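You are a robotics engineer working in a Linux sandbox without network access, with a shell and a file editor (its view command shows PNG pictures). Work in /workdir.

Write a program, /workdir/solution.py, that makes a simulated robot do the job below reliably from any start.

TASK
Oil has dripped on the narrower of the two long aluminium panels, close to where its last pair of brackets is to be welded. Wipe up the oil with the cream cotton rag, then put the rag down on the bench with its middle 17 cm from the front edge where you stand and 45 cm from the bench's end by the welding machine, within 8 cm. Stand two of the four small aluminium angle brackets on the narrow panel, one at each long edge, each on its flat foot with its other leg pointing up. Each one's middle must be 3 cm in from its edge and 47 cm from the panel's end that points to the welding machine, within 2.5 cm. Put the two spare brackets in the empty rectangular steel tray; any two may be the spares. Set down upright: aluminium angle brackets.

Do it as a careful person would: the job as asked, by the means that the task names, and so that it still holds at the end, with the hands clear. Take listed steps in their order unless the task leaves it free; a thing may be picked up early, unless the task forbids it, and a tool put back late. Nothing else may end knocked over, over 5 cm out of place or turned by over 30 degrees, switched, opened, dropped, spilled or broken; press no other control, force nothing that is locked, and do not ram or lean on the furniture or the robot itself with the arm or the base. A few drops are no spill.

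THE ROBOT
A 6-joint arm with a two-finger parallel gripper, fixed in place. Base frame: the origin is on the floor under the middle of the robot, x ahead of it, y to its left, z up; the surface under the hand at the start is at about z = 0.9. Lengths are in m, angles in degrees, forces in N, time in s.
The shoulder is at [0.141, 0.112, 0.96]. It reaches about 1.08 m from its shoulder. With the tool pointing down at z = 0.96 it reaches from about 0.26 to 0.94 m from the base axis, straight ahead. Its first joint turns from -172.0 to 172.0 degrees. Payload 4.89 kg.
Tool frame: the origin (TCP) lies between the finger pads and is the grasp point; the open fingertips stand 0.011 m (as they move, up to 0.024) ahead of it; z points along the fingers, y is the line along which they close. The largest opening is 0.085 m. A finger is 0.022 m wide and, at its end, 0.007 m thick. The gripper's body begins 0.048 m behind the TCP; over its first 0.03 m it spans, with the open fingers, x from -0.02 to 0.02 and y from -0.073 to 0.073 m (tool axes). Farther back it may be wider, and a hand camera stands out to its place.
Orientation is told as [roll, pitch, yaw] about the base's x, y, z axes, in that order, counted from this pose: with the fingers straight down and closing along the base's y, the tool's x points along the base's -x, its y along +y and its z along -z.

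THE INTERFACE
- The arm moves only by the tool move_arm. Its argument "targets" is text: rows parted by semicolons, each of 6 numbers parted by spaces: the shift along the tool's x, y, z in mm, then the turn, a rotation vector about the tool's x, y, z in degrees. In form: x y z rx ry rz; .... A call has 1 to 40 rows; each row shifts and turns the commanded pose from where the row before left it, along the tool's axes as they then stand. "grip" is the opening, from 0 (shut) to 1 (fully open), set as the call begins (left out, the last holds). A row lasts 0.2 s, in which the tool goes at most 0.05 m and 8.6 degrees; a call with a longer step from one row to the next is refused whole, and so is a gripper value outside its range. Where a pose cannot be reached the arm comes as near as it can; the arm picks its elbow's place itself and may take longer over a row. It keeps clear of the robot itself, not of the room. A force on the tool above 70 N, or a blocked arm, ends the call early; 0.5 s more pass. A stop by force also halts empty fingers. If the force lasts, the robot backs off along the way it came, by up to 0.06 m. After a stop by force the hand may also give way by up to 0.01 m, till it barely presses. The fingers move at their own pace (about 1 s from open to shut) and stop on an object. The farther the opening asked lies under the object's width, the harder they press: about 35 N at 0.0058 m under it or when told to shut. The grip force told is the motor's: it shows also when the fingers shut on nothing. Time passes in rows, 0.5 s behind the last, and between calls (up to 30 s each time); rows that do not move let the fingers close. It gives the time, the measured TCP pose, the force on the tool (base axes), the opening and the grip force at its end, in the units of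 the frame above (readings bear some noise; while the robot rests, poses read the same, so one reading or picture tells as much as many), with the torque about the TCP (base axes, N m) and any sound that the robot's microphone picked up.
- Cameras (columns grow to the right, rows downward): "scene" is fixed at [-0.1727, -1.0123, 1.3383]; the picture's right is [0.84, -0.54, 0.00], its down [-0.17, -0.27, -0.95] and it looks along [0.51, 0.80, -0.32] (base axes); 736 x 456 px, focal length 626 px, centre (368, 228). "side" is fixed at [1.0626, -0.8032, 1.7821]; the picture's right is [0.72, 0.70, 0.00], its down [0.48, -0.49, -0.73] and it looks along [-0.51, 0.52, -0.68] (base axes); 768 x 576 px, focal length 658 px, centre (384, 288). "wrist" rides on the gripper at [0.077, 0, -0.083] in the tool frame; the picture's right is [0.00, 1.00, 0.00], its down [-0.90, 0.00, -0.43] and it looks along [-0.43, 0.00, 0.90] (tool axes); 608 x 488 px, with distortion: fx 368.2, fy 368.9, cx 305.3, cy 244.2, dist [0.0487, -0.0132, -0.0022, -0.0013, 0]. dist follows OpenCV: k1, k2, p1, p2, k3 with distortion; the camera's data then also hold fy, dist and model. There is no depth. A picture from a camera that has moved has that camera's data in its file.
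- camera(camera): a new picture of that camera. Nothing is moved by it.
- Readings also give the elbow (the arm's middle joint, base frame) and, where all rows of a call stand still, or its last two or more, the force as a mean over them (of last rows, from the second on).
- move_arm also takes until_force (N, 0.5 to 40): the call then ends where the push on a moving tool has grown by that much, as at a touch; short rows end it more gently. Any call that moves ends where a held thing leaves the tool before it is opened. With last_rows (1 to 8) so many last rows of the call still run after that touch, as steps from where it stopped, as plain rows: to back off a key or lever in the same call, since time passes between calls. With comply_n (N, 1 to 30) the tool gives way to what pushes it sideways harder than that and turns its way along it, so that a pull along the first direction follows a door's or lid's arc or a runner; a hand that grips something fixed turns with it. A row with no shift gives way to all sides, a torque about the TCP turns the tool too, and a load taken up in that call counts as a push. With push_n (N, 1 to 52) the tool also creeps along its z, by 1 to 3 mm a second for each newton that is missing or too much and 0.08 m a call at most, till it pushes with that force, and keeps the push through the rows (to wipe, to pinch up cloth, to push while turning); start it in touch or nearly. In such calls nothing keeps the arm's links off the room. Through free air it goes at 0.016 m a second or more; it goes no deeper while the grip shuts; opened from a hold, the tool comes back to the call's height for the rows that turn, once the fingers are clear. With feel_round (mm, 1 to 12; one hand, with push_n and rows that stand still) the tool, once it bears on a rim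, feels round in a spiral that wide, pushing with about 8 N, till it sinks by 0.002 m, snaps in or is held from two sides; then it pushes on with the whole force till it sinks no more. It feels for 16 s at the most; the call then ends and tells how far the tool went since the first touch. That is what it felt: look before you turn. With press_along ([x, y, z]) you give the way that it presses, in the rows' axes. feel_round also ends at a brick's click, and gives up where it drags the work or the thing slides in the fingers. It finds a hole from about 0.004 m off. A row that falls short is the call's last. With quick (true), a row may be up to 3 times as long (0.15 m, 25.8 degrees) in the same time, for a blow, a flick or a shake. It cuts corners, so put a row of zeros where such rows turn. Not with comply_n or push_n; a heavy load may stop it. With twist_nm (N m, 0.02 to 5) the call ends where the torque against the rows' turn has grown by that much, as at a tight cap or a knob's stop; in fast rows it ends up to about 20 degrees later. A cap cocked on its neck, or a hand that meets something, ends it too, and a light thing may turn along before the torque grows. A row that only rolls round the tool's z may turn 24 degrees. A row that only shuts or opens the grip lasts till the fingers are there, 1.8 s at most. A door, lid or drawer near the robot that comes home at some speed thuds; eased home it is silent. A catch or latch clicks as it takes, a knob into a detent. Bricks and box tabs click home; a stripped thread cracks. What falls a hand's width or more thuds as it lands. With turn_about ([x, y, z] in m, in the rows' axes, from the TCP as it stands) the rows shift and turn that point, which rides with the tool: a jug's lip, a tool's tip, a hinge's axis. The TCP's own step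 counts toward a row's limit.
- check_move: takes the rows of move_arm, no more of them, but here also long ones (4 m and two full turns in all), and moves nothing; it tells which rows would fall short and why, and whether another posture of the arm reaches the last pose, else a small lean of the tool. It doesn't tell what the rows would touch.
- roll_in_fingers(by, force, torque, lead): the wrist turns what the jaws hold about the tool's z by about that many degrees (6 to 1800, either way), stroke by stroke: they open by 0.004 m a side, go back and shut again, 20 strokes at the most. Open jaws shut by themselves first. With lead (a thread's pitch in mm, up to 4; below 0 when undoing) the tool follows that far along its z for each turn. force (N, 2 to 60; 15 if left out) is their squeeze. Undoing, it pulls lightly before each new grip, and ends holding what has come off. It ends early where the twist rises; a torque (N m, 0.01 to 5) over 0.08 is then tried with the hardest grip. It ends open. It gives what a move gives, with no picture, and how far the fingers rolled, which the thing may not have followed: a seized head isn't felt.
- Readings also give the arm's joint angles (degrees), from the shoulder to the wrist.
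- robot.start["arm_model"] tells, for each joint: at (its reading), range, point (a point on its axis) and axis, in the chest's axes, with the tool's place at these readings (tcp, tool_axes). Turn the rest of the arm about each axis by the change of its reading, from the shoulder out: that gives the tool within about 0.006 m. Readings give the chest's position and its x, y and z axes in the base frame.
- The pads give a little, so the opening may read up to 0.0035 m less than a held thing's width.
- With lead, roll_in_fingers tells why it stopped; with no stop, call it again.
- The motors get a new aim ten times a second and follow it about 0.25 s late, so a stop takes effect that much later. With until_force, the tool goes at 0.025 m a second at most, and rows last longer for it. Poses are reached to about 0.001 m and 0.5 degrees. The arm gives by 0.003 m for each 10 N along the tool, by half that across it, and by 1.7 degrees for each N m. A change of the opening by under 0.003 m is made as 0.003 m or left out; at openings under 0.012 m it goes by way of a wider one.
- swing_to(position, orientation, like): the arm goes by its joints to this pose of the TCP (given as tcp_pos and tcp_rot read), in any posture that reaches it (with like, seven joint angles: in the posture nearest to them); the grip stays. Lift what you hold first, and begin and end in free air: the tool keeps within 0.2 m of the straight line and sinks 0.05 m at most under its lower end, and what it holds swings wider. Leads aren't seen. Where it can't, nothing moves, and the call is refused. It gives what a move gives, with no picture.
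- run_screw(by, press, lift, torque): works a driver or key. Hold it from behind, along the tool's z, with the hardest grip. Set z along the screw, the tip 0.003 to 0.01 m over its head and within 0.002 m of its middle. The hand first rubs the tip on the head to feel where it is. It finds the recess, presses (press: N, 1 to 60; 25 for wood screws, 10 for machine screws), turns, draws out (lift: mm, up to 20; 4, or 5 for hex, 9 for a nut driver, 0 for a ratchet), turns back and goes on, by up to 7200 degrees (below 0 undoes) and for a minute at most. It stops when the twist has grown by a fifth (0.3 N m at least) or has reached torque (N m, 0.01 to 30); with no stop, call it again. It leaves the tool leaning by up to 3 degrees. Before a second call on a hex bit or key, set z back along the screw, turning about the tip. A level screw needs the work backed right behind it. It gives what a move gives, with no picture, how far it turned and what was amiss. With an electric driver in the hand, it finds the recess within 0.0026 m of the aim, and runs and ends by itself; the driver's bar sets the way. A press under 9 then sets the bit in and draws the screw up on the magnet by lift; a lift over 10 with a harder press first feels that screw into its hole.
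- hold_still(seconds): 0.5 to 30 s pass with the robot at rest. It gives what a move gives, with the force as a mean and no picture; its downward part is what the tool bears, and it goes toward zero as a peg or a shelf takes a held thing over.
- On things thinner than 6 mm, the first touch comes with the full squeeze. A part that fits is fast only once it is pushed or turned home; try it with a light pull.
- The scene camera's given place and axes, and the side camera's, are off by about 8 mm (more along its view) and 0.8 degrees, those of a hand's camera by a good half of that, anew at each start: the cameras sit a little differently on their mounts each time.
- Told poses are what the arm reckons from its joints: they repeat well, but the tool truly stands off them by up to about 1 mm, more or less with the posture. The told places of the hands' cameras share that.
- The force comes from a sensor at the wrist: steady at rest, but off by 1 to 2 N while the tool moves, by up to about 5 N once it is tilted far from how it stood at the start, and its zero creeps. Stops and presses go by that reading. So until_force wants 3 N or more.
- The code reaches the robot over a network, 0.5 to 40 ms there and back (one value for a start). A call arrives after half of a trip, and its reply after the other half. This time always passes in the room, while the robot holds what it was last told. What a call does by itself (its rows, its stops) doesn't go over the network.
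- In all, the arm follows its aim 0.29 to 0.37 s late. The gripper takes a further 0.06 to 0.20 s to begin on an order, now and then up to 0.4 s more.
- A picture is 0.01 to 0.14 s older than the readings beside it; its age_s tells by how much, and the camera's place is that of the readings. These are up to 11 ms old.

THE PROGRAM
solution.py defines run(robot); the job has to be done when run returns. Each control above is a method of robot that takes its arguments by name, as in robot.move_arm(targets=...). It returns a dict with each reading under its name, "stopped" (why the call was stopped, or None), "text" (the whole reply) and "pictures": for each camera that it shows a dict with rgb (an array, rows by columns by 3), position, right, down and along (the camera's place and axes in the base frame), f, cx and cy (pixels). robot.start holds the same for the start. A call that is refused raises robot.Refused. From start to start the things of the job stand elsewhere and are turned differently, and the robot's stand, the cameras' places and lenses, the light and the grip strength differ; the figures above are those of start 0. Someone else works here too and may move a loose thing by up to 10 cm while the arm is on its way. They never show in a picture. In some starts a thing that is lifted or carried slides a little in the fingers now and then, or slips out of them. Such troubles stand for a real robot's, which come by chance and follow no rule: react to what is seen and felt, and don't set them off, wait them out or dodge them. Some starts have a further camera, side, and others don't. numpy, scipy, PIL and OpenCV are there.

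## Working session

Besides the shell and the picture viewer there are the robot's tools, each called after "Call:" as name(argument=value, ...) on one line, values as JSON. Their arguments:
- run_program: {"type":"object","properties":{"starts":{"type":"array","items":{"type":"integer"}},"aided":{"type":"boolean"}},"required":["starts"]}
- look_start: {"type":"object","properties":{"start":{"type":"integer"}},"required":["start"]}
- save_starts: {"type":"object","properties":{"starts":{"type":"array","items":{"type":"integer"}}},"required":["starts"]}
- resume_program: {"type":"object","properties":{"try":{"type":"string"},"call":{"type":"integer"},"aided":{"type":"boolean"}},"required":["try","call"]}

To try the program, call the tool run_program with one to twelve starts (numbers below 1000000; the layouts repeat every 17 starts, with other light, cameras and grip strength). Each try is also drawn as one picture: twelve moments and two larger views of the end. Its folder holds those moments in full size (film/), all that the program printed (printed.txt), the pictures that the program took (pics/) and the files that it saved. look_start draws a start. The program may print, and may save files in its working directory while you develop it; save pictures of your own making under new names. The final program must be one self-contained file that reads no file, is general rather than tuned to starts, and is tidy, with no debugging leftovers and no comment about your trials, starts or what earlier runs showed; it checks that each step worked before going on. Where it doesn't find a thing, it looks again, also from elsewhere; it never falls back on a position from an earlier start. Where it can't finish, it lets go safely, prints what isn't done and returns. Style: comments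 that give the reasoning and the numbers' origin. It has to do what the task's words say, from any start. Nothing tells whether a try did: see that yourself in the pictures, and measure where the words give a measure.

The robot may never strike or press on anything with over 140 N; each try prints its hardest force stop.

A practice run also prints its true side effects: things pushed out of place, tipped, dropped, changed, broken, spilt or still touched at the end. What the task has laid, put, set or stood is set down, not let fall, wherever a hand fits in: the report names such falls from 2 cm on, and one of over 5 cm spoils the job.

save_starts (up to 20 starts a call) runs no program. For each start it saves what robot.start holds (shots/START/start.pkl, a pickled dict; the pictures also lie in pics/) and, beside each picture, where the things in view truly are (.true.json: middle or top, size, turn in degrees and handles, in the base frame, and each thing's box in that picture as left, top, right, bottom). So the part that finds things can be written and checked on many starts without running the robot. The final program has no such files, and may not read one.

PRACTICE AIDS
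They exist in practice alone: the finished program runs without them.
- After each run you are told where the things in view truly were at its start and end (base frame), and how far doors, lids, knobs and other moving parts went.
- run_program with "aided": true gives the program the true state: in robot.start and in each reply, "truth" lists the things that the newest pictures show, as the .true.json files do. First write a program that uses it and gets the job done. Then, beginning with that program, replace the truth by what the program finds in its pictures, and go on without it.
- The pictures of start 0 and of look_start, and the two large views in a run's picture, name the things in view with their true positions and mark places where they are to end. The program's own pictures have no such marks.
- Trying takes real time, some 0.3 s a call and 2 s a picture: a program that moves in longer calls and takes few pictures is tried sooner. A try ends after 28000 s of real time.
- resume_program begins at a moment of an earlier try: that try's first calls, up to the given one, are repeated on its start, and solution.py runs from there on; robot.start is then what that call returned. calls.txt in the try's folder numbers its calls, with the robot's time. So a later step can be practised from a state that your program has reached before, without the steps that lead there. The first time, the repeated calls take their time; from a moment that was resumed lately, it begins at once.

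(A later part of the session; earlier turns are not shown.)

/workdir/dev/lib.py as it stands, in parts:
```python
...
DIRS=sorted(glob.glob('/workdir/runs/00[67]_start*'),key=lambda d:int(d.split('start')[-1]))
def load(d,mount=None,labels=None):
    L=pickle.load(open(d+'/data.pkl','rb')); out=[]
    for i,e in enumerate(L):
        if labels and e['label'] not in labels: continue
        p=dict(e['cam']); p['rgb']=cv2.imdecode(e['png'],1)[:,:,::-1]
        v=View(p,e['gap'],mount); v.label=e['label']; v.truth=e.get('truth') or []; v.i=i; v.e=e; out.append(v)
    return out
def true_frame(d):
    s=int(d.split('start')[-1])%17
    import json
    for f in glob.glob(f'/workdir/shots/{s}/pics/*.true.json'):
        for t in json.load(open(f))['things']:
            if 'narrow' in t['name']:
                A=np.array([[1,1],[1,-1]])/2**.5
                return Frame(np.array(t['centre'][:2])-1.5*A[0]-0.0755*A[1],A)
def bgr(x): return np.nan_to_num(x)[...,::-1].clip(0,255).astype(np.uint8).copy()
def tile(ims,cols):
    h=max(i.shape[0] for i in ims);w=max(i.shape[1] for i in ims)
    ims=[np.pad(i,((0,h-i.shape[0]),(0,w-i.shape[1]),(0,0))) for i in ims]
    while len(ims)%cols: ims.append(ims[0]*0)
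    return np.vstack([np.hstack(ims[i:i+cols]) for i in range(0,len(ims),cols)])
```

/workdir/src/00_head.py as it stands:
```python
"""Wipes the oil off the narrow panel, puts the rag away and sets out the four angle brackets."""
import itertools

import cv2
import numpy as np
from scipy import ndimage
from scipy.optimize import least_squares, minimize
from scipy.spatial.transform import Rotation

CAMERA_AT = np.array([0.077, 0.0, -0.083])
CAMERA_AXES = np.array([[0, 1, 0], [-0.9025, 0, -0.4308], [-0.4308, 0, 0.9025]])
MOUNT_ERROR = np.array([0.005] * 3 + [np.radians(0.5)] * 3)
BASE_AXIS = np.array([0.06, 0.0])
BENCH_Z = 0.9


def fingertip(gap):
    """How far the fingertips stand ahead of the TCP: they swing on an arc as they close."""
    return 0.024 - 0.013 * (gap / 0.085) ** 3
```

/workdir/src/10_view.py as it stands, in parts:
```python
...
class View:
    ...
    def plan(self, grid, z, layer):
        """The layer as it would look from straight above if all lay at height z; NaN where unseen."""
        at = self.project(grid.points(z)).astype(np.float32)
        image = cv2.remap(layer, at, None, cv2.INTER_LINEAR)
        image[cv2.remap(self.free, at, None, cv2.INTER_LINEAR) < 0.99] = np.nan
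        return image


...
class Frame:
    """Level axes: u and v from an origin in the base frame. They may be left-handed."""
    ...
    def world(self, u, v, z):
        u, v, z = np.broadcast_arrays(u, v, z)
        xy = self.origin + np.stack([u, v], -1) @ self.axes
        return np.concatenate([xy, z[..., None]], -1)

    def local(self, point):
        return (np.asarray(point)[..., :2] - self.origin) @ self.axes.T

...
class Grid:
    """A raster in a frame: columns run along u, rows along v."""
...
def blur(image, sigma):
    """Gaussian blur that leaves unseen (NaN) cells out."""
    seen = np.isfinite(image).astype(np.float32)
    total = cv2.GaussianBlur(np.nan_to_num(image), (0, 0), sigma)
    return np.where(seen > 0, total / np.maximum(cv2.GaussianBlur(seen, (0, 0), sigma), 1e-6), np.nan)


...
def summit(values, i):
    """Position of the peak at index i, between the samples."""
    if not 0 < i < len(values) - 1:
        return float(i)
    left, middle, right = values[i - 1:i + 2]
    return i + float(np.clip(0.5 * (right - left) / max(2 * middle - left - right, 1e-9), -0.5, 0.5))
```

```bash
cd /workdir && cat solution.py | sed -n 45,200p; cat dev/t_cal.py dev/t_fit.py dev/t_geo.py dev/show.py dev/mont.py; ls runs runs/007_start2 shots/0 shots/0/pics
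```

```text
        return np.stack([(x*g+2*p1*x*y+p2*(r+2*x*x))*s.K[0,0]+s.K[0,2],(y*g+p1*(r+2*y*y)+2*p2*x*y)*s.K[1,1]+s.K[1,2]],-1)
    def onplane(s,px,z):
        n=cv2.undistortPoints(np.asarray(px,float).reshape(-1,1,2),s.K,s.dist).reshape(-1,2)
        d=np.c_[n,np.ones(len(n))]@s.A
        return s.c+d*((z-s.c[2])/d[:,2])[:,None]
def span(p,R):
    w=np.array(p)-0.242*R[:,2]-[0.06,0,0.96]
    rho=np.hypot(w[0],w[1]); pan=np.arctan2(w[1],w[0])-np.arcsin(0.134/rho)
    n=np.array([-np.sin(pan),np.cos(pan),0]); a=np.cross(R[:,2],n); a/=np.linalg.norm(a)
    return np.linalg.norm(w-0.134*n-0.1*a)
def wrap(a): return (a+180)%360-180
def run(robot):
    a=Arm(robot); log=[]
    def pic(label):
        p=a.pic(); log.append(dict(label=label,cam={k:v for k,v in p.items() if k!='rgb'},png=cv2.imencode('.png',p['rgb'][:,:,::-1])[1],truth=a.truth,p=a.p,R=a.R,gap=a.last['finger_gap']))
        pickle.dump(log,open('data.pkl','wb'))
    T=robot.start['truth']
    P=[t for t in T if 'narrow' in t['name']][0]
    u=np.array([.7071,.7071,0]);v=np.array([.7071,-.7071,0])
    o=np.array(P['centre'])-1.5*u-0.0755*v; o[2]=0
    W=lambda a,b,z:o+a*u+b*v+[0,0,z]
    B=np.array([0.06,0,0])
    head=lambda p:np.degrees(np.arctan2(p[1],p[0]-0.06))
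    for h in (20,-15,-50,-85):
        R=down(h,8); c=B+[0.42*np.cos(np.radians(h)),0.42*np.sin(np.radians(h)),1.44]
        print('span',span(c-R@CAMP,R)); a.go(c-R@CAMP,R); pic('arc')
    def look(t,yaw,h,label):
        for pitch in range(15,-40,-5):
            R=down(yaw,pitch); ang=np.radians(25.5-pitch-10)
            c=np.array(t)+[0,0,h]-h*np.tan(ang)*np.array([np.cos(np.radians(yaw)),np.sin(np.radians(yaw)),0])
            if span(c-R@CAMP,R)<0.795: break
        print('pitch',pitch); a.go(c-R@CAMP,R); pic(label)
    t=W(-0.45,-0.25,0.9); look(t,head(t),0.5,'end')
    t=W(-0.45,-0.15,0.9); look(t,head(t)+25,0.45,'end')
    t=W(0.05,-0.15,0.9); look(t,-45,0.4,'rag')
    t=W(0.05,0.07,0.9); look(t,-45,0.33,'panel')
    t=W(0.38,0.07,0.9); look(t,-45,0.33,'panel')
    things={}
    for uu in (0.33,0.53,0.73):
        t=W(uu,-0.2,0.9); look(t,head(t),0.36,'strip')
        for t in a.truth: things[tuple(t.get('centre',t.get('top')))[:2]]=t
    br=[t for t in things.values() if 'bracket' in t['name']]
    tray=[t for t in things.values() if 'tray' in t['name']][0]
    tc=np.array(tray.get('centre',tray.get('top')));tc[2]=0.903; ty=np.radians(tray['yaw']); tl=np.array([np.cos(ty),np.sin(ty),0])
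    if (tc-B)@tl<0: tl=-tl
    goals=[(W(0.47,0.121,0.925),45),(W(0.47,0.03,0.925),45),(tc-0.0*tl,tray['yaw']+90),(tc-0.06*tl,tray['yaw']+90)]
    for b,(g,gy) in zip(br,goals):
        for k in range(3):
            c=np.array(b['centre']); c[2]=b['foot_top_z'][0]; ang=np.radians(b['yaw']); ey=np.array([-np.sin(ang),np.cos(ang),0])
            yaw=head(c)+wrap(2*(b['yaw']-head(c)))/2; R=down(yaw); q=c+0.0105*ey
            a.go(q+[0,0,0.14],R,grip=0.42); pic('hover')
            a.go(q+[0,0,0.075],R); pic('near')
            nb=min([t for t in a.truth if 'bracket' in t['name']],key=lambda t:np.linalg.norm(np.array(t['centre'])-c),default=b)
            if np.linalg.norm(np.array(nb['centre'])-b['centre'])<0.003: break
            print('MOVED',b,nb); b=nb
        a.go(q+[0,0,0.033],R,step=0.025)
        a.still(1,grip=0)
        r=a.go(q+[0,0,0.08],R,step=0.025); pic('held')
        if r['stopped']: print('SLIP'); a.go(a.p+[0,0,0.06],grip=0.42); pic('slip'); continue
        off=R.T@(c-q)
        yaw2=head(g)+wrap(2*(gy-head(g)))/2; R2=down(yaw2); q2=g-R2@off
        r=a.go([q2[0],q2[1],0.98],R2,step=0.025); pic('held')
        if r['stopped'] and 'reach' not in r['stopped']: print('SLIP'); a.go(a.p+[0,0,0.06],grip=0.42); pic('slip'); continue
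        a.go(q2+[0,0,0.025],R2,until_force=3)
        a.still(1,grip=0.3)
        a.go([q2[0],q2[1],0.99],R2); pic('placed')
        look(g,head(g),0.25,'check')
from lib import *
M={};ims=[]
for d in DIRS:
    V=load(d); m=calibrate_mount([v for v in V if v.label in('arc','end','rag','panel')],0.9)
    V=load(d); m2=calibrate_mount([v for v in V if v.label in('arc','end','rag','panel','strip','hover')],0.9)
    print(d[-8:],(m[:3]*1000).round(1),np.degrees(m[3:]).round(2),'|',(m2[:3]*1000).round(1),np.degrees(m2[3:]).round(2))
    M[d]=(m,m2); V=load(d,m2)
    for k in (13,):
        im=bgr(V[k].rgb*1.5+20); cs,_=cv2.findContours(V[k].free.astype(np.uint8),cv2.RETR_LIST,cv2.CHAIN_APPROX_NONE); cv2.drawContours(im,cs,-1,(0,0,255)); ims.append(im[264:,120:-120])
pickle.dump(M,open('mounts.pkl','wb')); cv2.imwrite('../pics/a.jpg',tile(ims,5))
ims=[]
for d in DIRS[2:6]:
    V=load(d,None,['arc']); g=Grid(true_frame(d),(-0.8,1.1),(-0.5,0.45),0.002)
    ims.append(bgr(np.nanmedian([v.plan(g,0.9,v.rgb) for v in V],0)))
cv2.imwrite('../pics/b.jpg',tile(ims,2))
from lib import *
M=pickle.load(open('mounts.pkl','rb'))
def truth_axes(t):
    return (Rotation.from_euler('z',t['yaw'],degrees=True)*RESTS[{0:'upright',82:'on its leg',130:'heel up'}[t['tilt']]]).as_matrix()
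import collections; S=collections.defaultdict(list); rng=np.random.default_rng(0)
for d in DIRS:
    V=load(d,M[d][1]); errs=[]
    for v in V:
        if v.label not in sys.argv[1].split(','): continue
        for t in v.truth:
            if 'bracket' not in t['name'] or t['tilt'] not in (0,82,130): continue
            c=np.array(t['centre'])
            if not all(v.sees(c+o) for o in [[0,0,0],[.02,0,0],[-.02,0,0],[0,.02,0],[0,-.02,0]]): continue
            if v.label in('hover','near') and np.linalg.norm((c-v.e['p'])[:2])>0.03: continue
            lv=0.925 if c[2]>0.93 else 0.903 if c[2]>0.915 else 0.9
            t0=time.time(); F=fit_bracket([v],c+rng.uniform(-.012,.012,3),0.021,[lv]); f=F[0]; t0=time.time()-t0
            ang=np.degrees(Rotation.from_matrix(f.axes@truth_axes(t).T).magnitude()); e=(f.middle-c)*1000
            alt=max([g.score for g in F if np.trace(g.axes@f.axes.T)<2.8] or [0])
            S[v.label].append((ang,np.linalg.norm(e),f.support,f.score/max(alt,1e-3),t0))
            if ang>10 or f.support<0.35 or t['tilt']: print(d[-7:],v.i,v.label,t['tilt'],f.rest,'ang %.0f'%ang,e.round(1),'sc %.3f alt %.3f sup %.2f'%(f.score,alt,f.support))
            if ang<10: errs.append(e@v.e['R'])
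    print(d[-7:],'mean err tool axes',np.mean(errs,0).round(1),np.std(errs,0).round(1))
for k,x in S.items():
    x=np.array(x); print(k,len(x),'bad',(x[:,0]>10).sum(),np.percentile(x,[0,5,50,95],axis=0).round(2).T.tolist())
from lib import *
M=pickle.load(open('mounts.pkl','rb')); ims=[]
for s,k in [(1,13),(8,25),(8,30),(1,22),(15,22),(15,34),(3,34),(8,26)]:
    d=[x for x in DIRS if x.endswith('start%d'%s)][0]
    v=load(d,M[d][1])[k]
    bs=[t for t in v.truth if 'bracket' in t['name']]
    bs.sort(key=lambda t:np.linalg.norm(np.array(t['centre'])-v.e['p']))
    b=bs[1] if k==22 and len(bs)>1 else bs[0]
    c=v.project(b['centre']).astype(int); x0,y0=np.clip(c-75,0,[608-150,488-150])
    im=cv2.resize(bgr(v.rgb)[y0:y0+150,x0:x0+150],None,fx=3,fy=3,interpolation=cv2.INTER_CUBIC)
    if b['tilt']==0:
        F=Frame(b['centre'][:2],[[np.cos(np.radians(b['yaw'])),np.sin(np.radians(b['yaw']))],[-np.sin(np.radians(b['yaw'])),np.cos(np.radians(b['yaw']))]])
        for x in(-.025,.025):
          for y in (-.0125,.0125):
            for z in b['foot_top_z']:
                p=(v.project(F.world(x,y,z))-[x0,y0]+0.5)*3-0.5; cv2.circle(im,tuple(p.round().astype(int)),2,(0,0,255),-1)
    ims.append(im)
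cv2.imwrite('../pics/a.png',tile(ims,4))
import sys,pickle,cv2,numpy as np
out,cols,w=sys.argv[1],int(sys.argv[2]),int(sys.argv[3]); ims=[]
for spec in sys.argv[4:]:
    d,sel=spec.split(':'); L=pickle.load(open(d+'/data.pkl','rb'))
    for i,e in enumerate(L):
        if str(i) in sel.split(',') or e['label'] in sel.split(','):
            im=cv2.imdecode(e['png'],1); im=cv2.resize(im,(w,int(w*488/608)),interpolation=cv2.INTER_AREA)
            cv2.putText(im,f"{d.split('start')[-1]}:{i} {e['label']}",(5,15),0,0.5,(0,0,255),1); ims.append(im)
while len(ims)%cols: ims.append(ims[0]*0)
cv2.imwrite(out,np.vstack([np.hstack(ims[i:i+cols]) for i in range(0,len(ims),cols)]))
import sys,cv2,numpy as np
out,cols,w=sys.argv[1],int(sys.argv[2]),int(sys.argv[3]); ims=[]
for f in sys.argv[4:]:
    im=cv2.imread(f); h=int(w*0.8); s=min(w/im.shape[1],h/im.shape[0]); im=cv2.resize(im,None,fx=s,fy=s,interpolation=cv2.INTER_AREA if s<1 else cv2.INTER_CUBIC)
    c=np.zeros((h,w,3),np.uint8); c[:im.shape[0],:im.shape[1]]=im[:h,:w]
    cv2.putText(c,f.split('/')[-1][:-4],(5,15),0,0.5,(0,0,255),1); ims.append(c)
while len(ims)%cols: ims.append(ims[0]*0)
cv2.imwrite(out,np.vstack([np.hstack(ims[i:i+cols]) for i in range(0,len(ims),cols)]))
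runs:
002_start1
003_start0
004_start0
005_start0
006_start1
006_start6
006_start8
007_start10
007_start11
007_start12
007_start13
007_start14
007_start15
007_start2
007_start3
007_start4
007_start5
007_start7
007_start9

runs/007_start2:
calls.txt
data.pkl
film
film.png
pics
printed.txt
solution.py

shots/0:
pics
start.pkl

shots/0/pics:
000_scene.json
000_scene.png
000_scene.true.json
000_side.json
000_side.png
000_side.true.json
000_wrist.json
000_wrist.png
000_wrist.true.json
```

View /workdir/start0/pics/000_side.png

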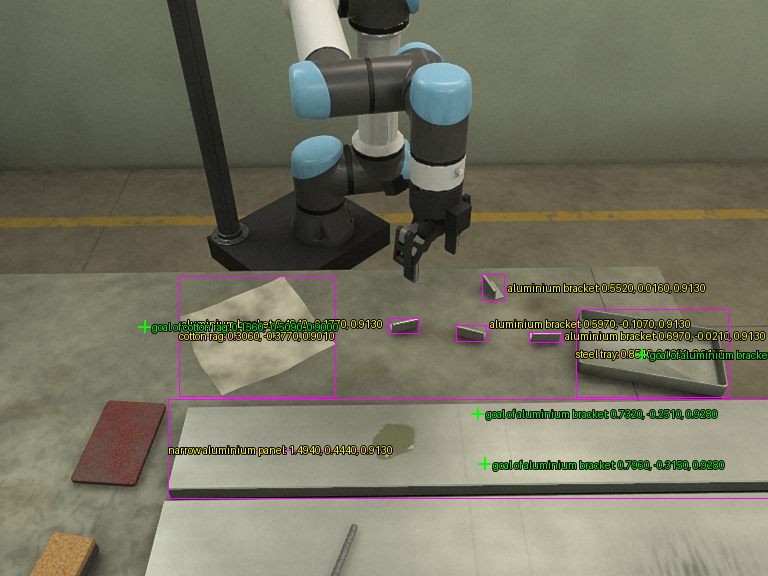

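```bash
cd /workdir && python dev/show.py pics/a.jpg 4 456 runs/007_start2:arc,end,rag,panel,strip && python dev/show.py pics/b.jpg 4 456 runs/007_start13:arc,end,rag,panel,strip
```

```text
(no output)
```

View /workdir/pics/a.jpg

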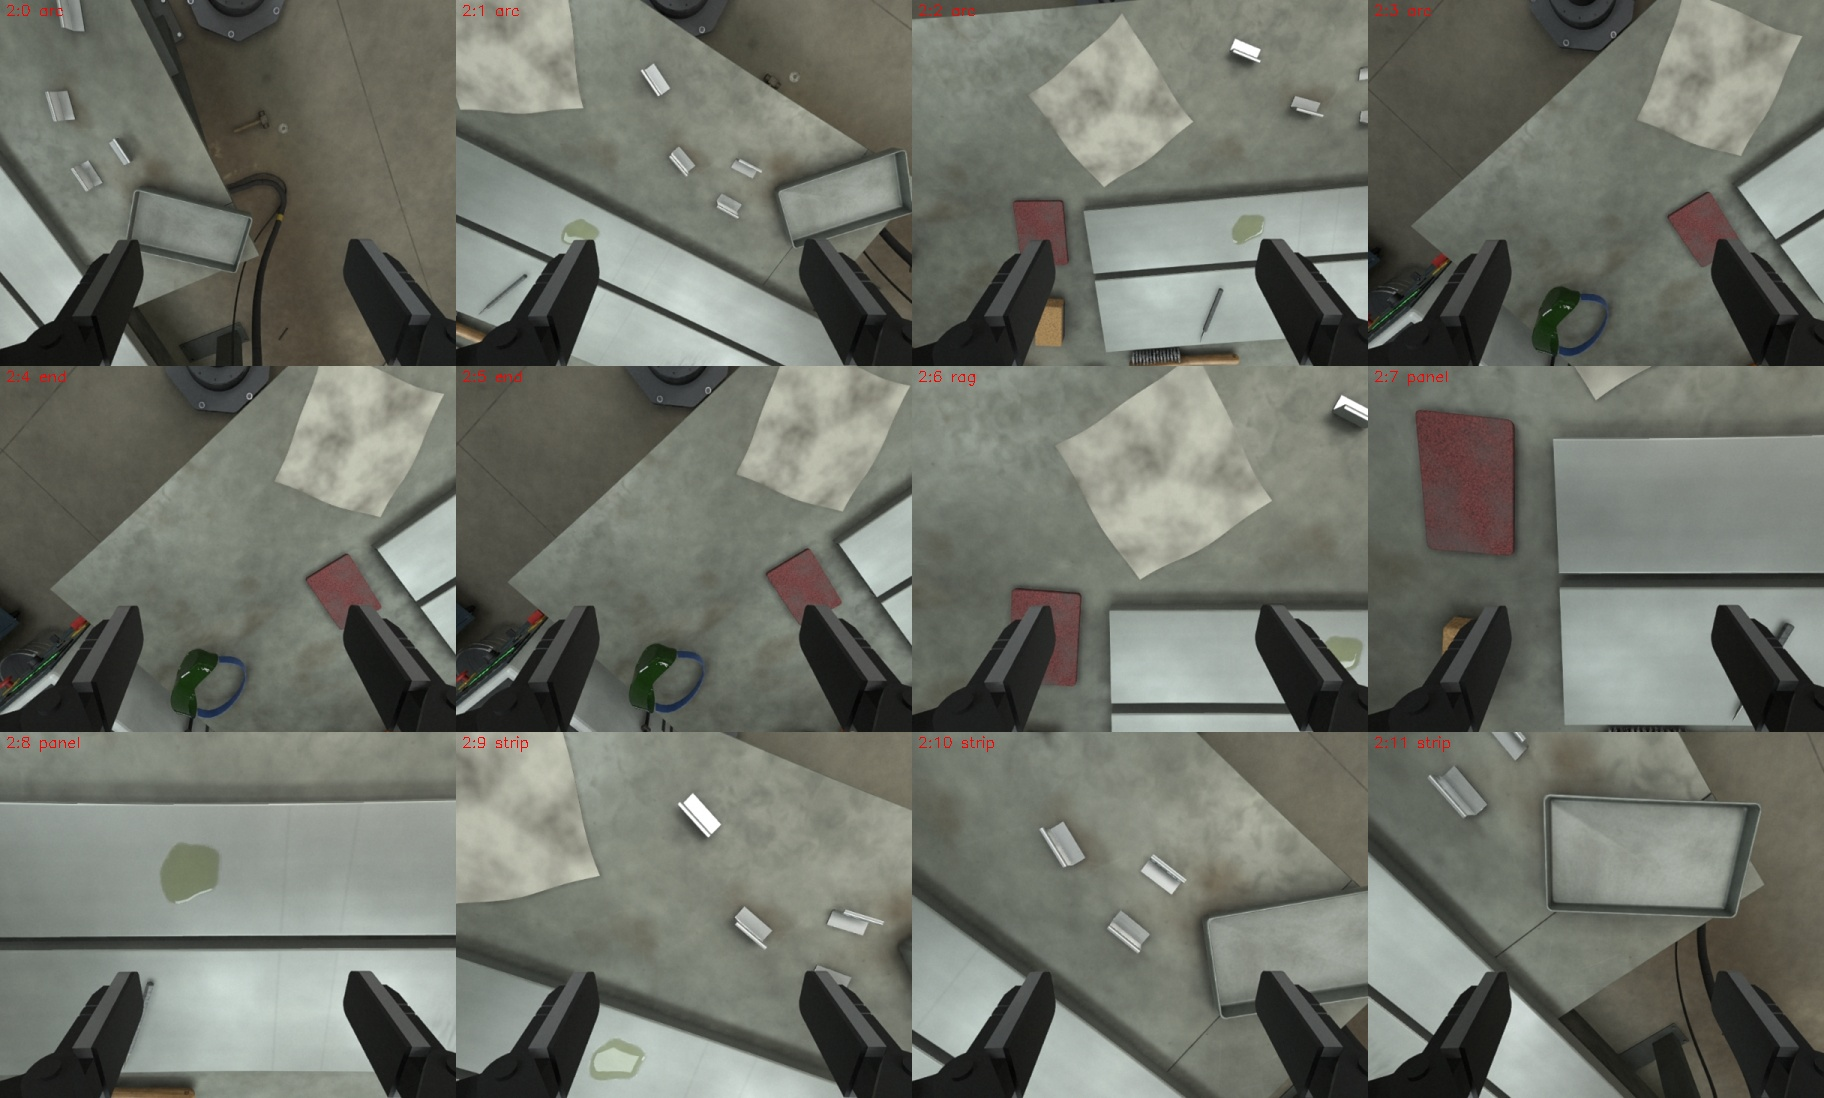

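View /workdir/pics/b.jpg

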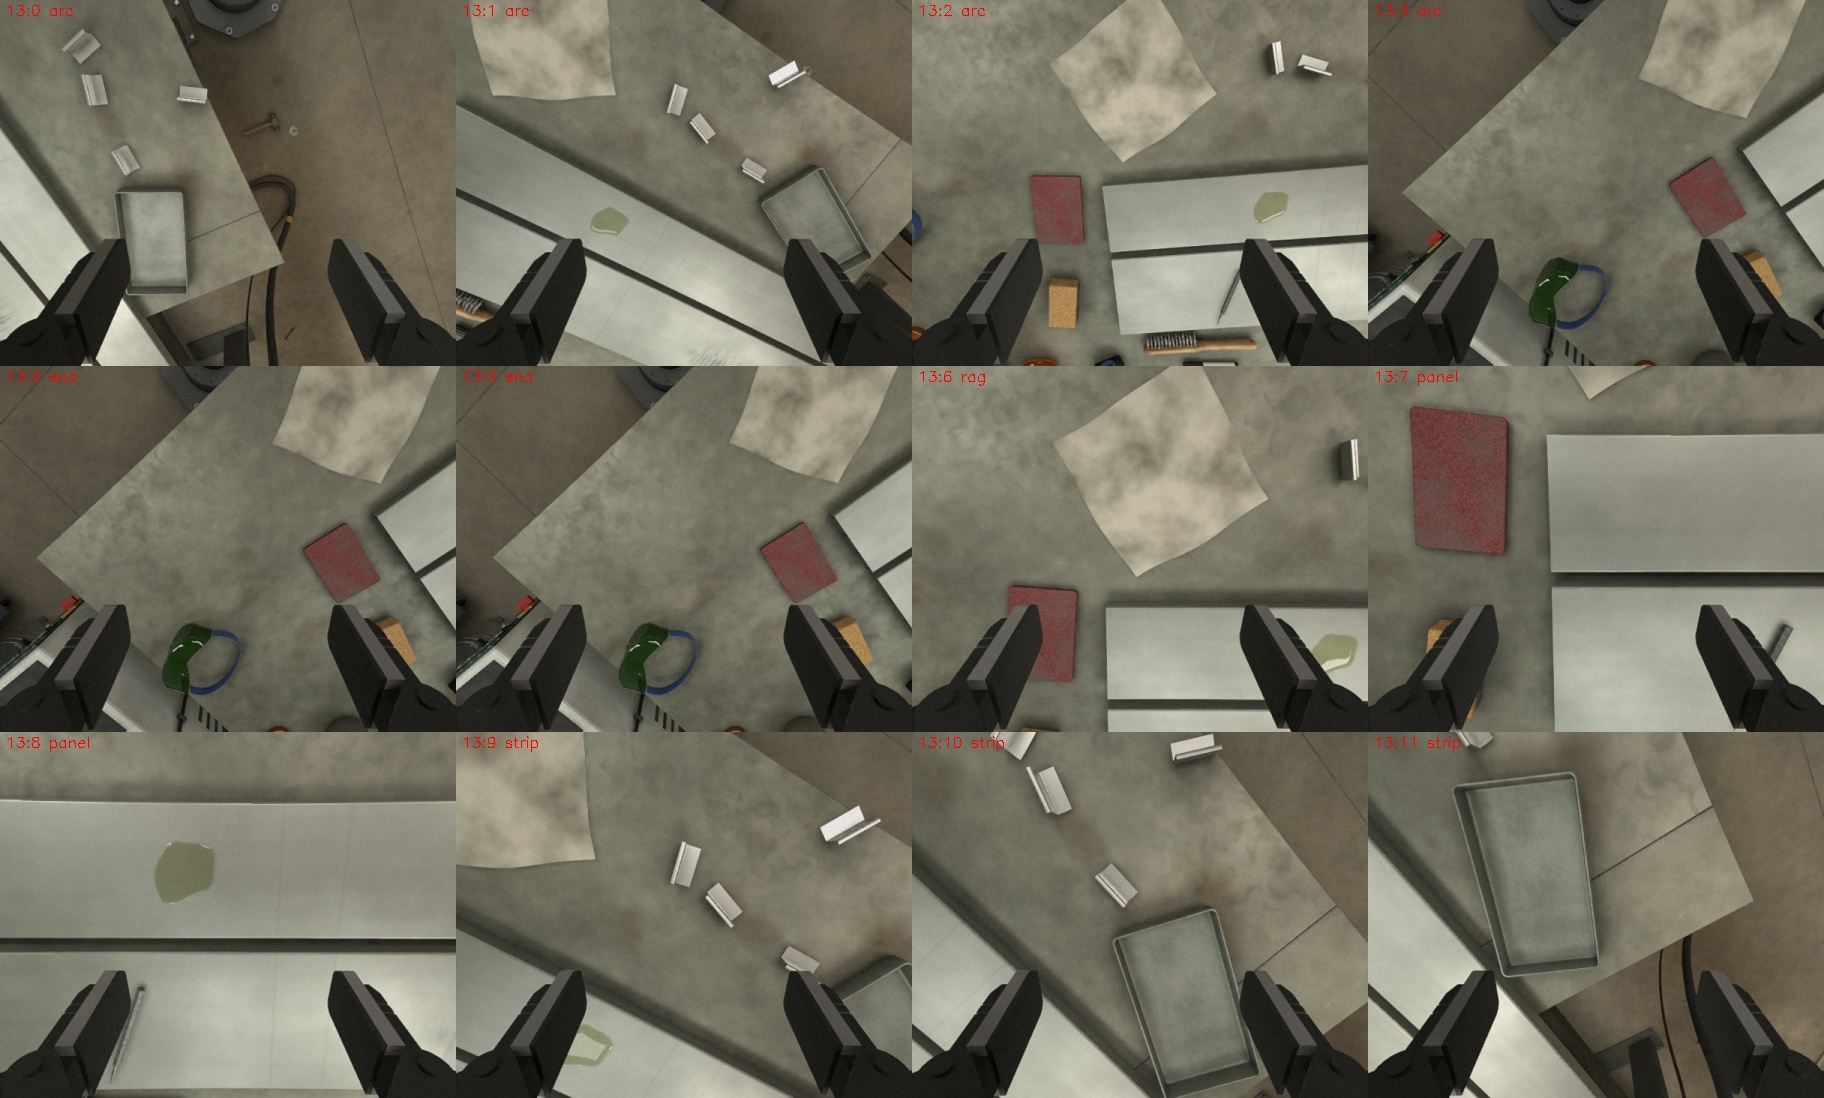

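```bash
cd /workdir/dev && cat > t_prof.py <<'E'
from lib import *
import warnings; warnings.simplefilter('ignore')
ims=[]
for s in range(17):
    st=pickle.load(open(f'/workdir/shots/{s}/start.pkl','rb')); w=st['pictures']['wrist']
    R=Rotation.from_euler('xyz',st['tcp_rot'],degrees=True).as_matrix()@np.diag([-1,1,-1])
    print(s,st['tcp_pos'],st['tcp_rot'],((np.array(w['position'])-st['tcp_pos'])@R).round(4),round(w['f']),round(w['cx']),round(w['cy']),w['rgb'].shape)
print(st.keys())
for d in DIRS[:12]:
    V=load(d,None,['arc']); g=Grid(true_frame(d),(-0.8,1.1),(-0.5,0.45),0.004)
    T=[v.plan(g,0.925,v.tone) for v in V]
    gv=np.nanmedian([np.gradient(blur(t,0.8),axis=0) for t in T],0)
    m=bgr(np.nanmedian([v.plan(g,0.925,v.rgb) for v in V],0))
    prof=np.nansum(np.clip(gv,-.1,.1),1)*0.004
    side=np.zeros((len(prof),120,3),np.uint8)+255
    cv2.polylines(side,[np.c_[60+prof*500,np.arange(len(prof))].astype(np.int32)],False,(0,0,0))
    ims.append(np.hstack([m,side]))
cv2.imwrite('../pics/a.jpg',tile(ims,3))
E
python t_prof.py
```

```text
0 [0.576, -0.2053, 1.13] [0.1, 0.0, -0.1] [ 0.0768 -0.0001 -0.0828] 368 305 244 (488, 608, 3)
1 [0.532, -0.1766, 1.181] [0.0, -0.1, 0.0] [ 0.0768  0.0004 -0.0828] 368 305 244 (488, 608, 3)
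2 [0.5053, -0.2672, 1.1673] [0.0, 0.0, 0.0] [ 0.0771  0.0001 -0.0827] 368 305 244 (488, 608, 3)
3 [0.4386, -0.3484, 1.1927] [0.0, 0.0, 0.0] [ 0.0767  0.     -0.0829] 368 305 244 (488, 608, 3)
4 [0.2378, -0.4834, 1.1273] [0.0, 0.0, 0.0] [ 0.0768  0.0005 -0.0831] 368 305 244 (488, 608, 3)
5 [0.5537, -0.0881, 1.2061] [-0.1, 0.0, 0.0] [ 0.0769 -0.0004 -0.0825] 368 305 244 (488, 608, 3)
6 [0.3751, -0.3445, 1.1363] [0.0, 0.0, 0.1] [ 0.0765  0.     -0.0829] 368 305 244 (488, 608, 3)
7 [0.2137, -0.5182, 1.1405] [0.0, 0.0, 0.0] [ 0.0773 -0.0001 -0.0829] 368 305 244 (488, 608, 3)
8 [0.3167, -0.3014, 1.1702] [0.0, 0.0, 0.0] [ 0.0767 -0.0001 -0.0827] 368 305 244 (488, 608, 3)
9 [0.4905, -0.1768, 1.2101] [-0.1, 0.0, 0.0] [ 0.0768 -0.0001 -0.0826] 368 305 244 (488, 608, 3)
10 [0.2655, -0.3942, 1.1502] [-0.1, 0.0, 0.0] [ 0.0769 -0.0001 -0.083 ] 368 305 244 (488, 608, 3)
11 [0.5166, -0.3168, 1.1441] [0.0, 0.0, 0.0] [ 0.077   0.     -0.0824] 368 305 244 (488, 608, 3)
12 [0.478, 0.2685, 1.1726] [0.0, -0.2, 0.0] [ 0.0767 -0.0003 -0.0829] 368 305 244 (488, 608, 3)
13 [0.5936, -0.0519, 1.1333] [0.0, 0.0, 0.1] [ 0.0769  0.     -0.0825] 368 305 244 (488, 608, 3)
14 [0.2841, -0.3322, 1.2059] [0.0, 0.0, 0.0] [ 0.0768 -0.0003 -0.0828] 368 305 244 (488, 608, 3)
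15 [0.5584, 0.0512, 1.181] [0.0, -0.1, 0.0] [ 0.0767  0.0005 -0.0825] 368 305 244 (488, 608, 3)
16 [0.4697, -0.0207, 1.1951] [-0.1, 0.0, 0.1] [ 0.077  -0.     -0.0828] 368 305 244 (488, 608, 3)
dict_keys(['stopped', 'text', 'time', 'tcp_pos', 'tcp_rot', 'contact_force', 'ft_torque', 'finger_gap', 'grip_force', 'joint angles', 'elbow', 'chest position', 'chest axes', 'pictures', 'arm_model'])
```

View /workdir/pics/a.jpg

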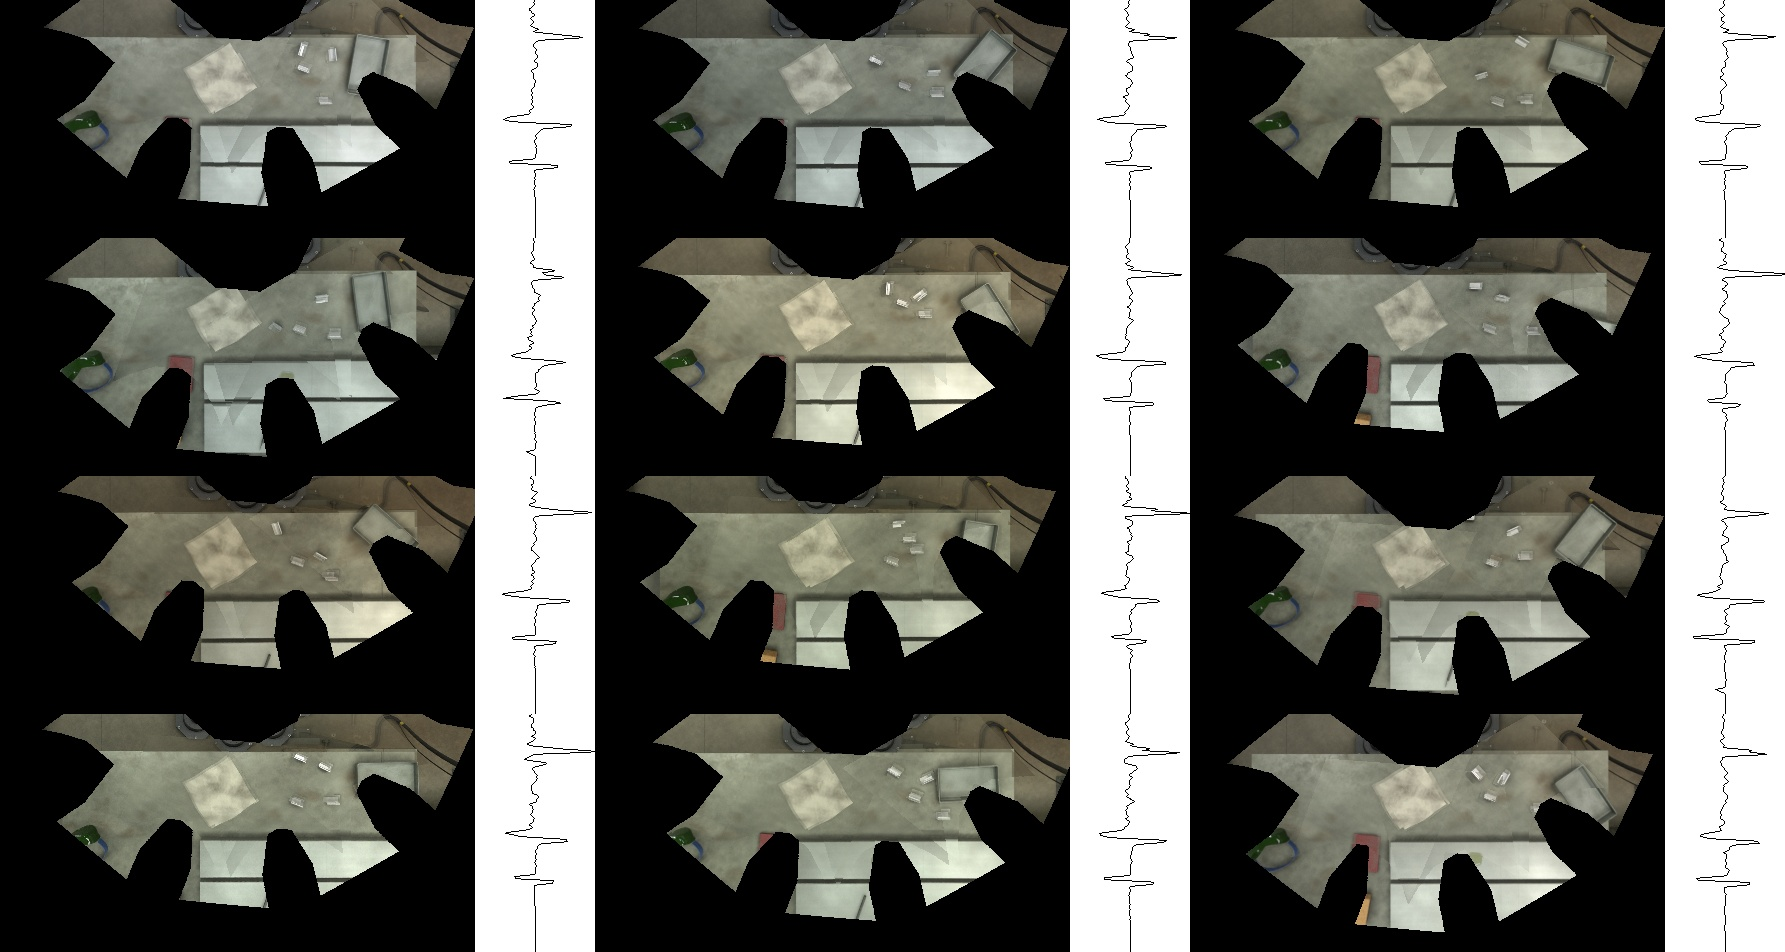

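```bash
cd /workdir && cat > src/20_bench.py <<'E'


# ---------------------------------------------------------------- bench and panel

def merged(plans):
    """The median of several plans of one place, which drops a glint or a thing that one view has."""
    stack = np.sort(np.array(plans), axis=0)  # unseen cells sort last
    count = np.isfinite(stack).sum(0, keepdims=True)
    low, high = (np.take_along_axis(stack, np.maximum(i, 0), 0)[0] for i in ((count - 1) // 2, count // 2))
    return (low + high) / 2


def plan_slopes(views, grid, z):
    """How the brightness rises along u and along v, from cell to cell; 0 where unseen."""
    slopes = [np.gradient(blur(view.plan(grid, z, view.tone), 0.8)) for view in views]
    # Capped, so that an edge counts by its length more than by its contrast.
    return [np.nan_to_num(merged([slope[axis] for slope in slopes])).clip(-0.08, 0.08) for axis in (1, 0)]


def long_edges_frame(views):
    """Axes at the robot with u along the longest straight edges in view and v across, toward them."""
    grid = Grid(Frame(BASE_AXIS), (-0.6, 1.1), (-1.1, 1.1), 0.003)
    along_x, along_y = plan_slopes(views, grid, PANEL_Z)
    rows, cols = np.nonzero(np.hypot(along_x, along_y) > 0.02)
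    points, slopes = np.c_[grid.u[cols], grid.v[rows]], np.c_[along_x[rows, cols], along_y[rows, cols]]

    def sharpness(angle):
        normal = np.array([np.cos(angle), np.sin(angle)])
        lines = np.bincount(((points @ normal + 2) / 0.001).astype(int), slopes @ normal, 4000)
        return (ndimage.gaussian_filter1d(lines, 2.0) ** 2).sum()

    angle = max(np.radians(np.arange(0, 180, 0.5)), key=sharpness)
    angle = max(angle + np.radians(np.arange(-0.5, 0.5, 0.05)), key=sharpness)
    across = np.array([np.cos(angle), np.sin(angle)])
    across *= np.sign((points @ across).sum() or 1)
    return Frame(BASE_AXIS, [[-across[1], across[0]], across])


def strip_ends(grid, rise, edge, rows):
    """For each u, how clearly a bright strip begins (+) or ends (-) there.

    It takes a step across all of the strip's rows, and a long edge on the bright side only.
    """
    step = np.median(rise[rows], axis=0)
    window = int(0.08 / grid.cell)
    onset = np.correlate(edge, np.r_[-np.ones(window), 0, np.ones(window)] / window, "same")
    return np.sign(step) * np.sqrt(np.maximum(step * onset, 0))


class Bench(Frame):
    """Axes from the narrow panel's near corner: u runs along the panel, v across it, away from the robot.

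    width is the panel's; front is the v of the bench's front edge, and end the u of the bench's end
    beyond the panel's, or None while that is not in the pictures.
    """

    def __init__(self, origin, axes, width, front, end):
        super().__init__(origin, axes)
        self.width, self.front, self.end = width, front, end

    def level(self, point):
        u, v = self.local(point)
        return PANEL_Z if u > 0 and v > 0 else BENCH_Z


def find_bench(views):
    """Measures the bench and the narrow panel, or gives None if the pictures do not show them."""
    frame = long_edges_frame(views)
    grid = Grid(frame, (-1.1, 1.1), (0.05, 1.1), 0.003)
    rise_u, rise_v = plan_slopes(views, grid, PANEL_Z)
    profile = rise_v.sum(1)

    # The narrow panel is a bright strip of about 0.15 m; the wide one measures over 0.2 m.
    gaps = range(int(0.11 / grid.cell), int(0.19 / grid.cell))
    near, far = max(((i, i + gap) for gap in gaps for i in range(len(profile) - gap)),
                    key=lambda pair: max(profile[pair[0]], 0) * max(-profile[pair[1]], 0))
    edges = (rise_v[near - 1:near + 2].max(0) - rise_v[far - 1:far + 2].min(0)) / 2
    ends = strip_ends(grid, rise_u, edges, slice(near + 3, far - 2))
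    # The panel is 3 m long, so its only end in reach is the one by the welding machine.
    column = abs(ends).argmax()
    way = np.sign(ends[column])
    if abs(ends[column]) < 0.015 or near * grid.cell < 0.2:
        return None
    near_v, far_v = grid.v[0] + grid.cell * np.array([summit(profile, near), summit(-profile, far)])
    end_u = grid.u[0] + grid.cell * summit(way * rise_u[near + 3:far - 2].mean(0), column)

    # The bench's top is brighter than the floor.
    rise_u, rise_v = plan_slopes(views, grid, BENCH_Z)
    front = rise_v[:near - int(0.15 / grid.cell)].sum(1).argmax()
    ends = way * strip_ends(grid, rise_u, rise_v[max(front - 1, 0):front + 2].max(0), slice(front + 2, front + 25))
    ends[way * (grid.u - end_u) > 0] = 0
    bench_end = way * (grid.u[ends.argmax()] - end_u) if ends.max() > 0.012 else None
    return Bench(frame.world(end_u, near_v, 0.0)[:2], frame.axes * [[way], [1]], far_v - near_v,
                 grid.v[front] - near_v, bench_end)
E
sed -i 's/^BENCH_Z = 0.9$/BENCH_Z = 0.9\nPANEL_Z = BENCH_Z + 0.025/' src/00_head.py
cat > dev/t_bench.py <<'E'
from lib import *
M=pickle.load(open('mounts.pkl','rb'))
for d in DIRS:
    T=true_frame(d); out=d[-7:]
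    for m,labels in ((None,['arc']),(M[d][1],['arc','end','rag','panel','strip'])):
        V=load(d,m,labels); t0=time.time(); b=find_bench(V)
        if b is None: out+=' None'; continue
        out+=' | o %s yaw %.2f w %.4f front %.3f end %s g %s t %.1f'%((T.local(b.origin)*1000).round(1),b.yaw,b.width,b.front,b.end and round(b.end,3),(1000*(T.local(b.world(.47,.03,0.))-[.47,.03])).round(1),time.time()-t0)
    print(out)
E
cd dev && python t_bench.py
```

```text
_start1 | o [0.3 3.9] yaw 45.25 w 0.1431 front -0.359 end None g [0.4 1.8] t 0.4 | o [ 1.1 -0.1] yaw 45.05 w 0.1471 front -0.355 end -0.572 g [ 1.1 -0.5] t 0.8
_start2 | o [1.4 4. ] yaw 45.35 w 0.1471 front -0.358 end None g [1.6 1.1] t 0.3 | o [ 0.8 -2. ] yaw 45.30 w 0.1440 front -0.356 end -0.56 g [ 1.  -4.5] t 0.7
_start3 | o [1.4 4.5] yaw 45.35 w 0.1461 front -0.359 end None g [1.6 1.7] t 0.3 | o [0.6 6. ] yaw 45.00 w 0.1423 front -0.359 end -0.569 g [0.6 6. ] t 0.7
_start4 | o [10.3  3.9] yaw 46.20 w 0.1435 front -0.360 end None g [10.9 -6. ] t 0.3 | o [-1.7  2.5] yaw 45.00 w 0.1436 front -0.356 end -0.566 g [-1.7  2.5] t 0.8
_start5 | o [1.4 1.7] yaw 45.35 w 0.1431 front -0.359 end None g [ 1.6 -1.1] t 0.3 | o [1.1 3.2] yaw 45.05 w 0.1438 front -0.359 end -0.569 g [1.1 2.8] t 0.7
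_start6 | o [-0.9  4.6] yaw 45.00 w 0.1435 front -0.362 end None g [-0.9  4.6] t 0.3 | o [-0.9  4.6] yaw 45.00 w 0.1469 front -0.362 end -0.569 g [-0.9  4.6] t 0.7
_start7 | o [25.7 -1.6] yaw 45.20 w 0.1476 front -0.355 end None g [25.8 -3.2] t 0.3 | o [-0.2 -2.4] yaw 45.00 w 0.1471 front -0.355 end None g [-0.2 -2.4] t 0.7
_start8 | o [2.  1.4] yaw 45.25 w 0.1411 front -0.358 end None g [ 2.1 -0.6] t 0.3 | o [-0.9  4.6] yaw 45.00 w 0.1437 front -0.359 end -0.572 g [-0.9  4.6] t 0.7
_start9 | o [-4.2 -0.5] yaw 45.05 w 0.1437 front -0.353 end None g [-4.2 -0.9] t 0.3 | o [-1.7  4.4] yaw 45.00 w 0.1417 front -0.361 end -0.566 g [-1.7  4.4] t 0.7
start10 | o [-2.4  6.2] yaw 45.00 w 0.1447 front -0.363 end None g [-2.4  6.2] t 0.3 | o [0.6 1.5] yaw 45.00 w 0.1438 front -0.359 end None g [0.6 1.5] t 0.7
start11 | o [30.1  7.3] yaw 45.30 w 0.1502 front -0.355 end None g [30.2  4.9] t 0.3 | o [-2.7  4.1] yaw 45.05 w 0.1430 front -0.359 end -0.566 g [-2.7  3.6] t 0.7
start12 | o [-1.3 14.5] yaw 45.55 w 0.1470 front -0.364 end -0.572 g [-1. 10.] t 0.3 | o [-3.9  4.7] yaw 45.00 w 0.1437 front -0.359 end -0.566 g [-3.9  4.7] t 0.7
start13 | o [-8.2  3.5] yaw 44.95 w 0.1454 front -0.360 end -0.569 g [-8.2  3.9] t 0.3 | o [-0.2 -4.5] yaw 45.45 w 0.1433 front -0.351 end -0.554 g [ 0.  -8.1] t 0.7
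start14 | o [-2.4  1.7] yaw 45.00 w 0.1406 front -0.362 end None g [-2.4  1.7] t 0.3 | o [0.6 4.5] yaw 45.00 w 0.1455 front -0.362 end -0.569 g [0.6 4.5] t 0.7
start15 | o [0.1 6.1] yaw 45.50 w 0.1463 front -0.357 end None g [0.3 2. ] t 0.3 | o [-1.9  3.3] yaw 45.05 w 0.1468 front -0.359 end -0.566 g [-1.9  2.9] t 0.7
```

```bash
cd /workdir && python - <<'E'
s=open('src/20_bench.py').read()
s=s.replace('''    # Capped, so that an edge counts by its length more than by its contrast.
    return [np.nan_to_num(merged([slope[axis] for slope in slopes])).clip(-0.08, 0.08) for axis in (1, 0)]''','''    slopes = [np.nan_to_num(merged([slope[axis] for slope in slopes])) for axis in (1, 0)]
    # Steep slopes are flattened, so that an edge counts by its length more than by its contrast.
    return [slope / np.sqrt(1 + abs(slope) / 0.05) for slope in slopes]''')
open('src/20_bench.py','w').write(s)
E
cd dev && python t_bench.py | cut -d'|' -f1,3; cat > t_rag.py <<'E'
from lib import *
M=pickle.load(open('mounts.pkl','rb')); ims=[]
for d in DIRS[:8]+DIRS[-2:]:
    V=load(d,M[d][1],['arc','end','rag','panel','strip']); g=Grid(true_frame(d),(-0.6,0.95),(-0.38,0.2),0.003)
    m=merged([v.plan(g,0.9,v.rgb) for v in V])
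    L=np.log(m+10); ref=np.nanmedian(L[10:110].reshape(-1,3),0); L=L-ref
    y=(L[...,0]+L[...,1])/2-L[...,2]; t=L.mean(2)
    ims.append(np.hstack([bgr(m),bgr(np.dstack([128+y*1000]*3)),bgr(np.dstack([128+t*300]*3))]))
cv2.imwrite('../pics/a.jpg',tile(ims,1))
E
python t_rag.py
```

```text
_start1 | o [0.9 1.1] yaw 45.05 w 0.1476 front -0.356 end -0.568 g [0.9 0.7] t 0.7
_start2 | o [ 2.3 -3.3] yaw 45.30 w 0.1455 front -0.354 end -0.561 g [ 2.5 -5.7] t 0.7
_start3 | o [1.  2.9] yaw 45.00 w 0.1477 front -0.358 end -0.569 g [1.  2.9] t 0.7
_start4 | o [-0.4  0.6] yaw 45.00 w 0.1468 front -0.357 end -0.567 g [-0.4  0.6] t 0.7
_start5 | o [1.4 1.1] yaw 45.05 w 0.1475 front -0.357 end -0.569 g [1.4 0.7] t 0.7
_start6 | o [0.  2.8] yaw 45.05 w 0.1472 front -0.357 end -0.569 g [0.1 2.4] t 0.7
_start7 | o [ 0.3 -0.7] yaw 45.00 w 0.1468 front -0.357 end None g [ 0.3 -0.7] t 0.7
_start8 | o [-0.1  3. ] yaw 45.05 w 0.1469 front -0.357 end -0.569 g [-0.   2.6] t 0.7
_start9 | o [-0.4  1.6] yaw 45.00 w 0.1477 front -0.358 end -0.567 g [-0.4  1.6] t 0.7
start10 | o [ 1.7 -0.6] yaw 45.00 w 0.1465 front -0.356 end None g [ 1.7 -0.6] t 0.7
start11 | o [-0.6  1.6] yaw 45.05 w 0.1469 front -0.356 end -0.568 g [-0.6  1.2] t 0.7
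start12 | o [-2.4  3. ] yaw 44.95 w 0.1478 front -0.357 end -0.568 g [-2.4  3.4] t 0.7
start13 | o [ 1.4 -5.8] yaw 45.35 w 0.1452 front -0.353 end -0.556 g [ 1.6 -8.6] t 0.7
start14 | o [0.3 2. ] yaw 45.05 w 0.1471 front -0.359 end -0.571 g [0.3 1.6] t 0.7
start15 | o [-0.9  1.1] yaw 45.05 w 0.1467 front -0.357 end -0.566 g [-0.9  0.7] t 0.7
```

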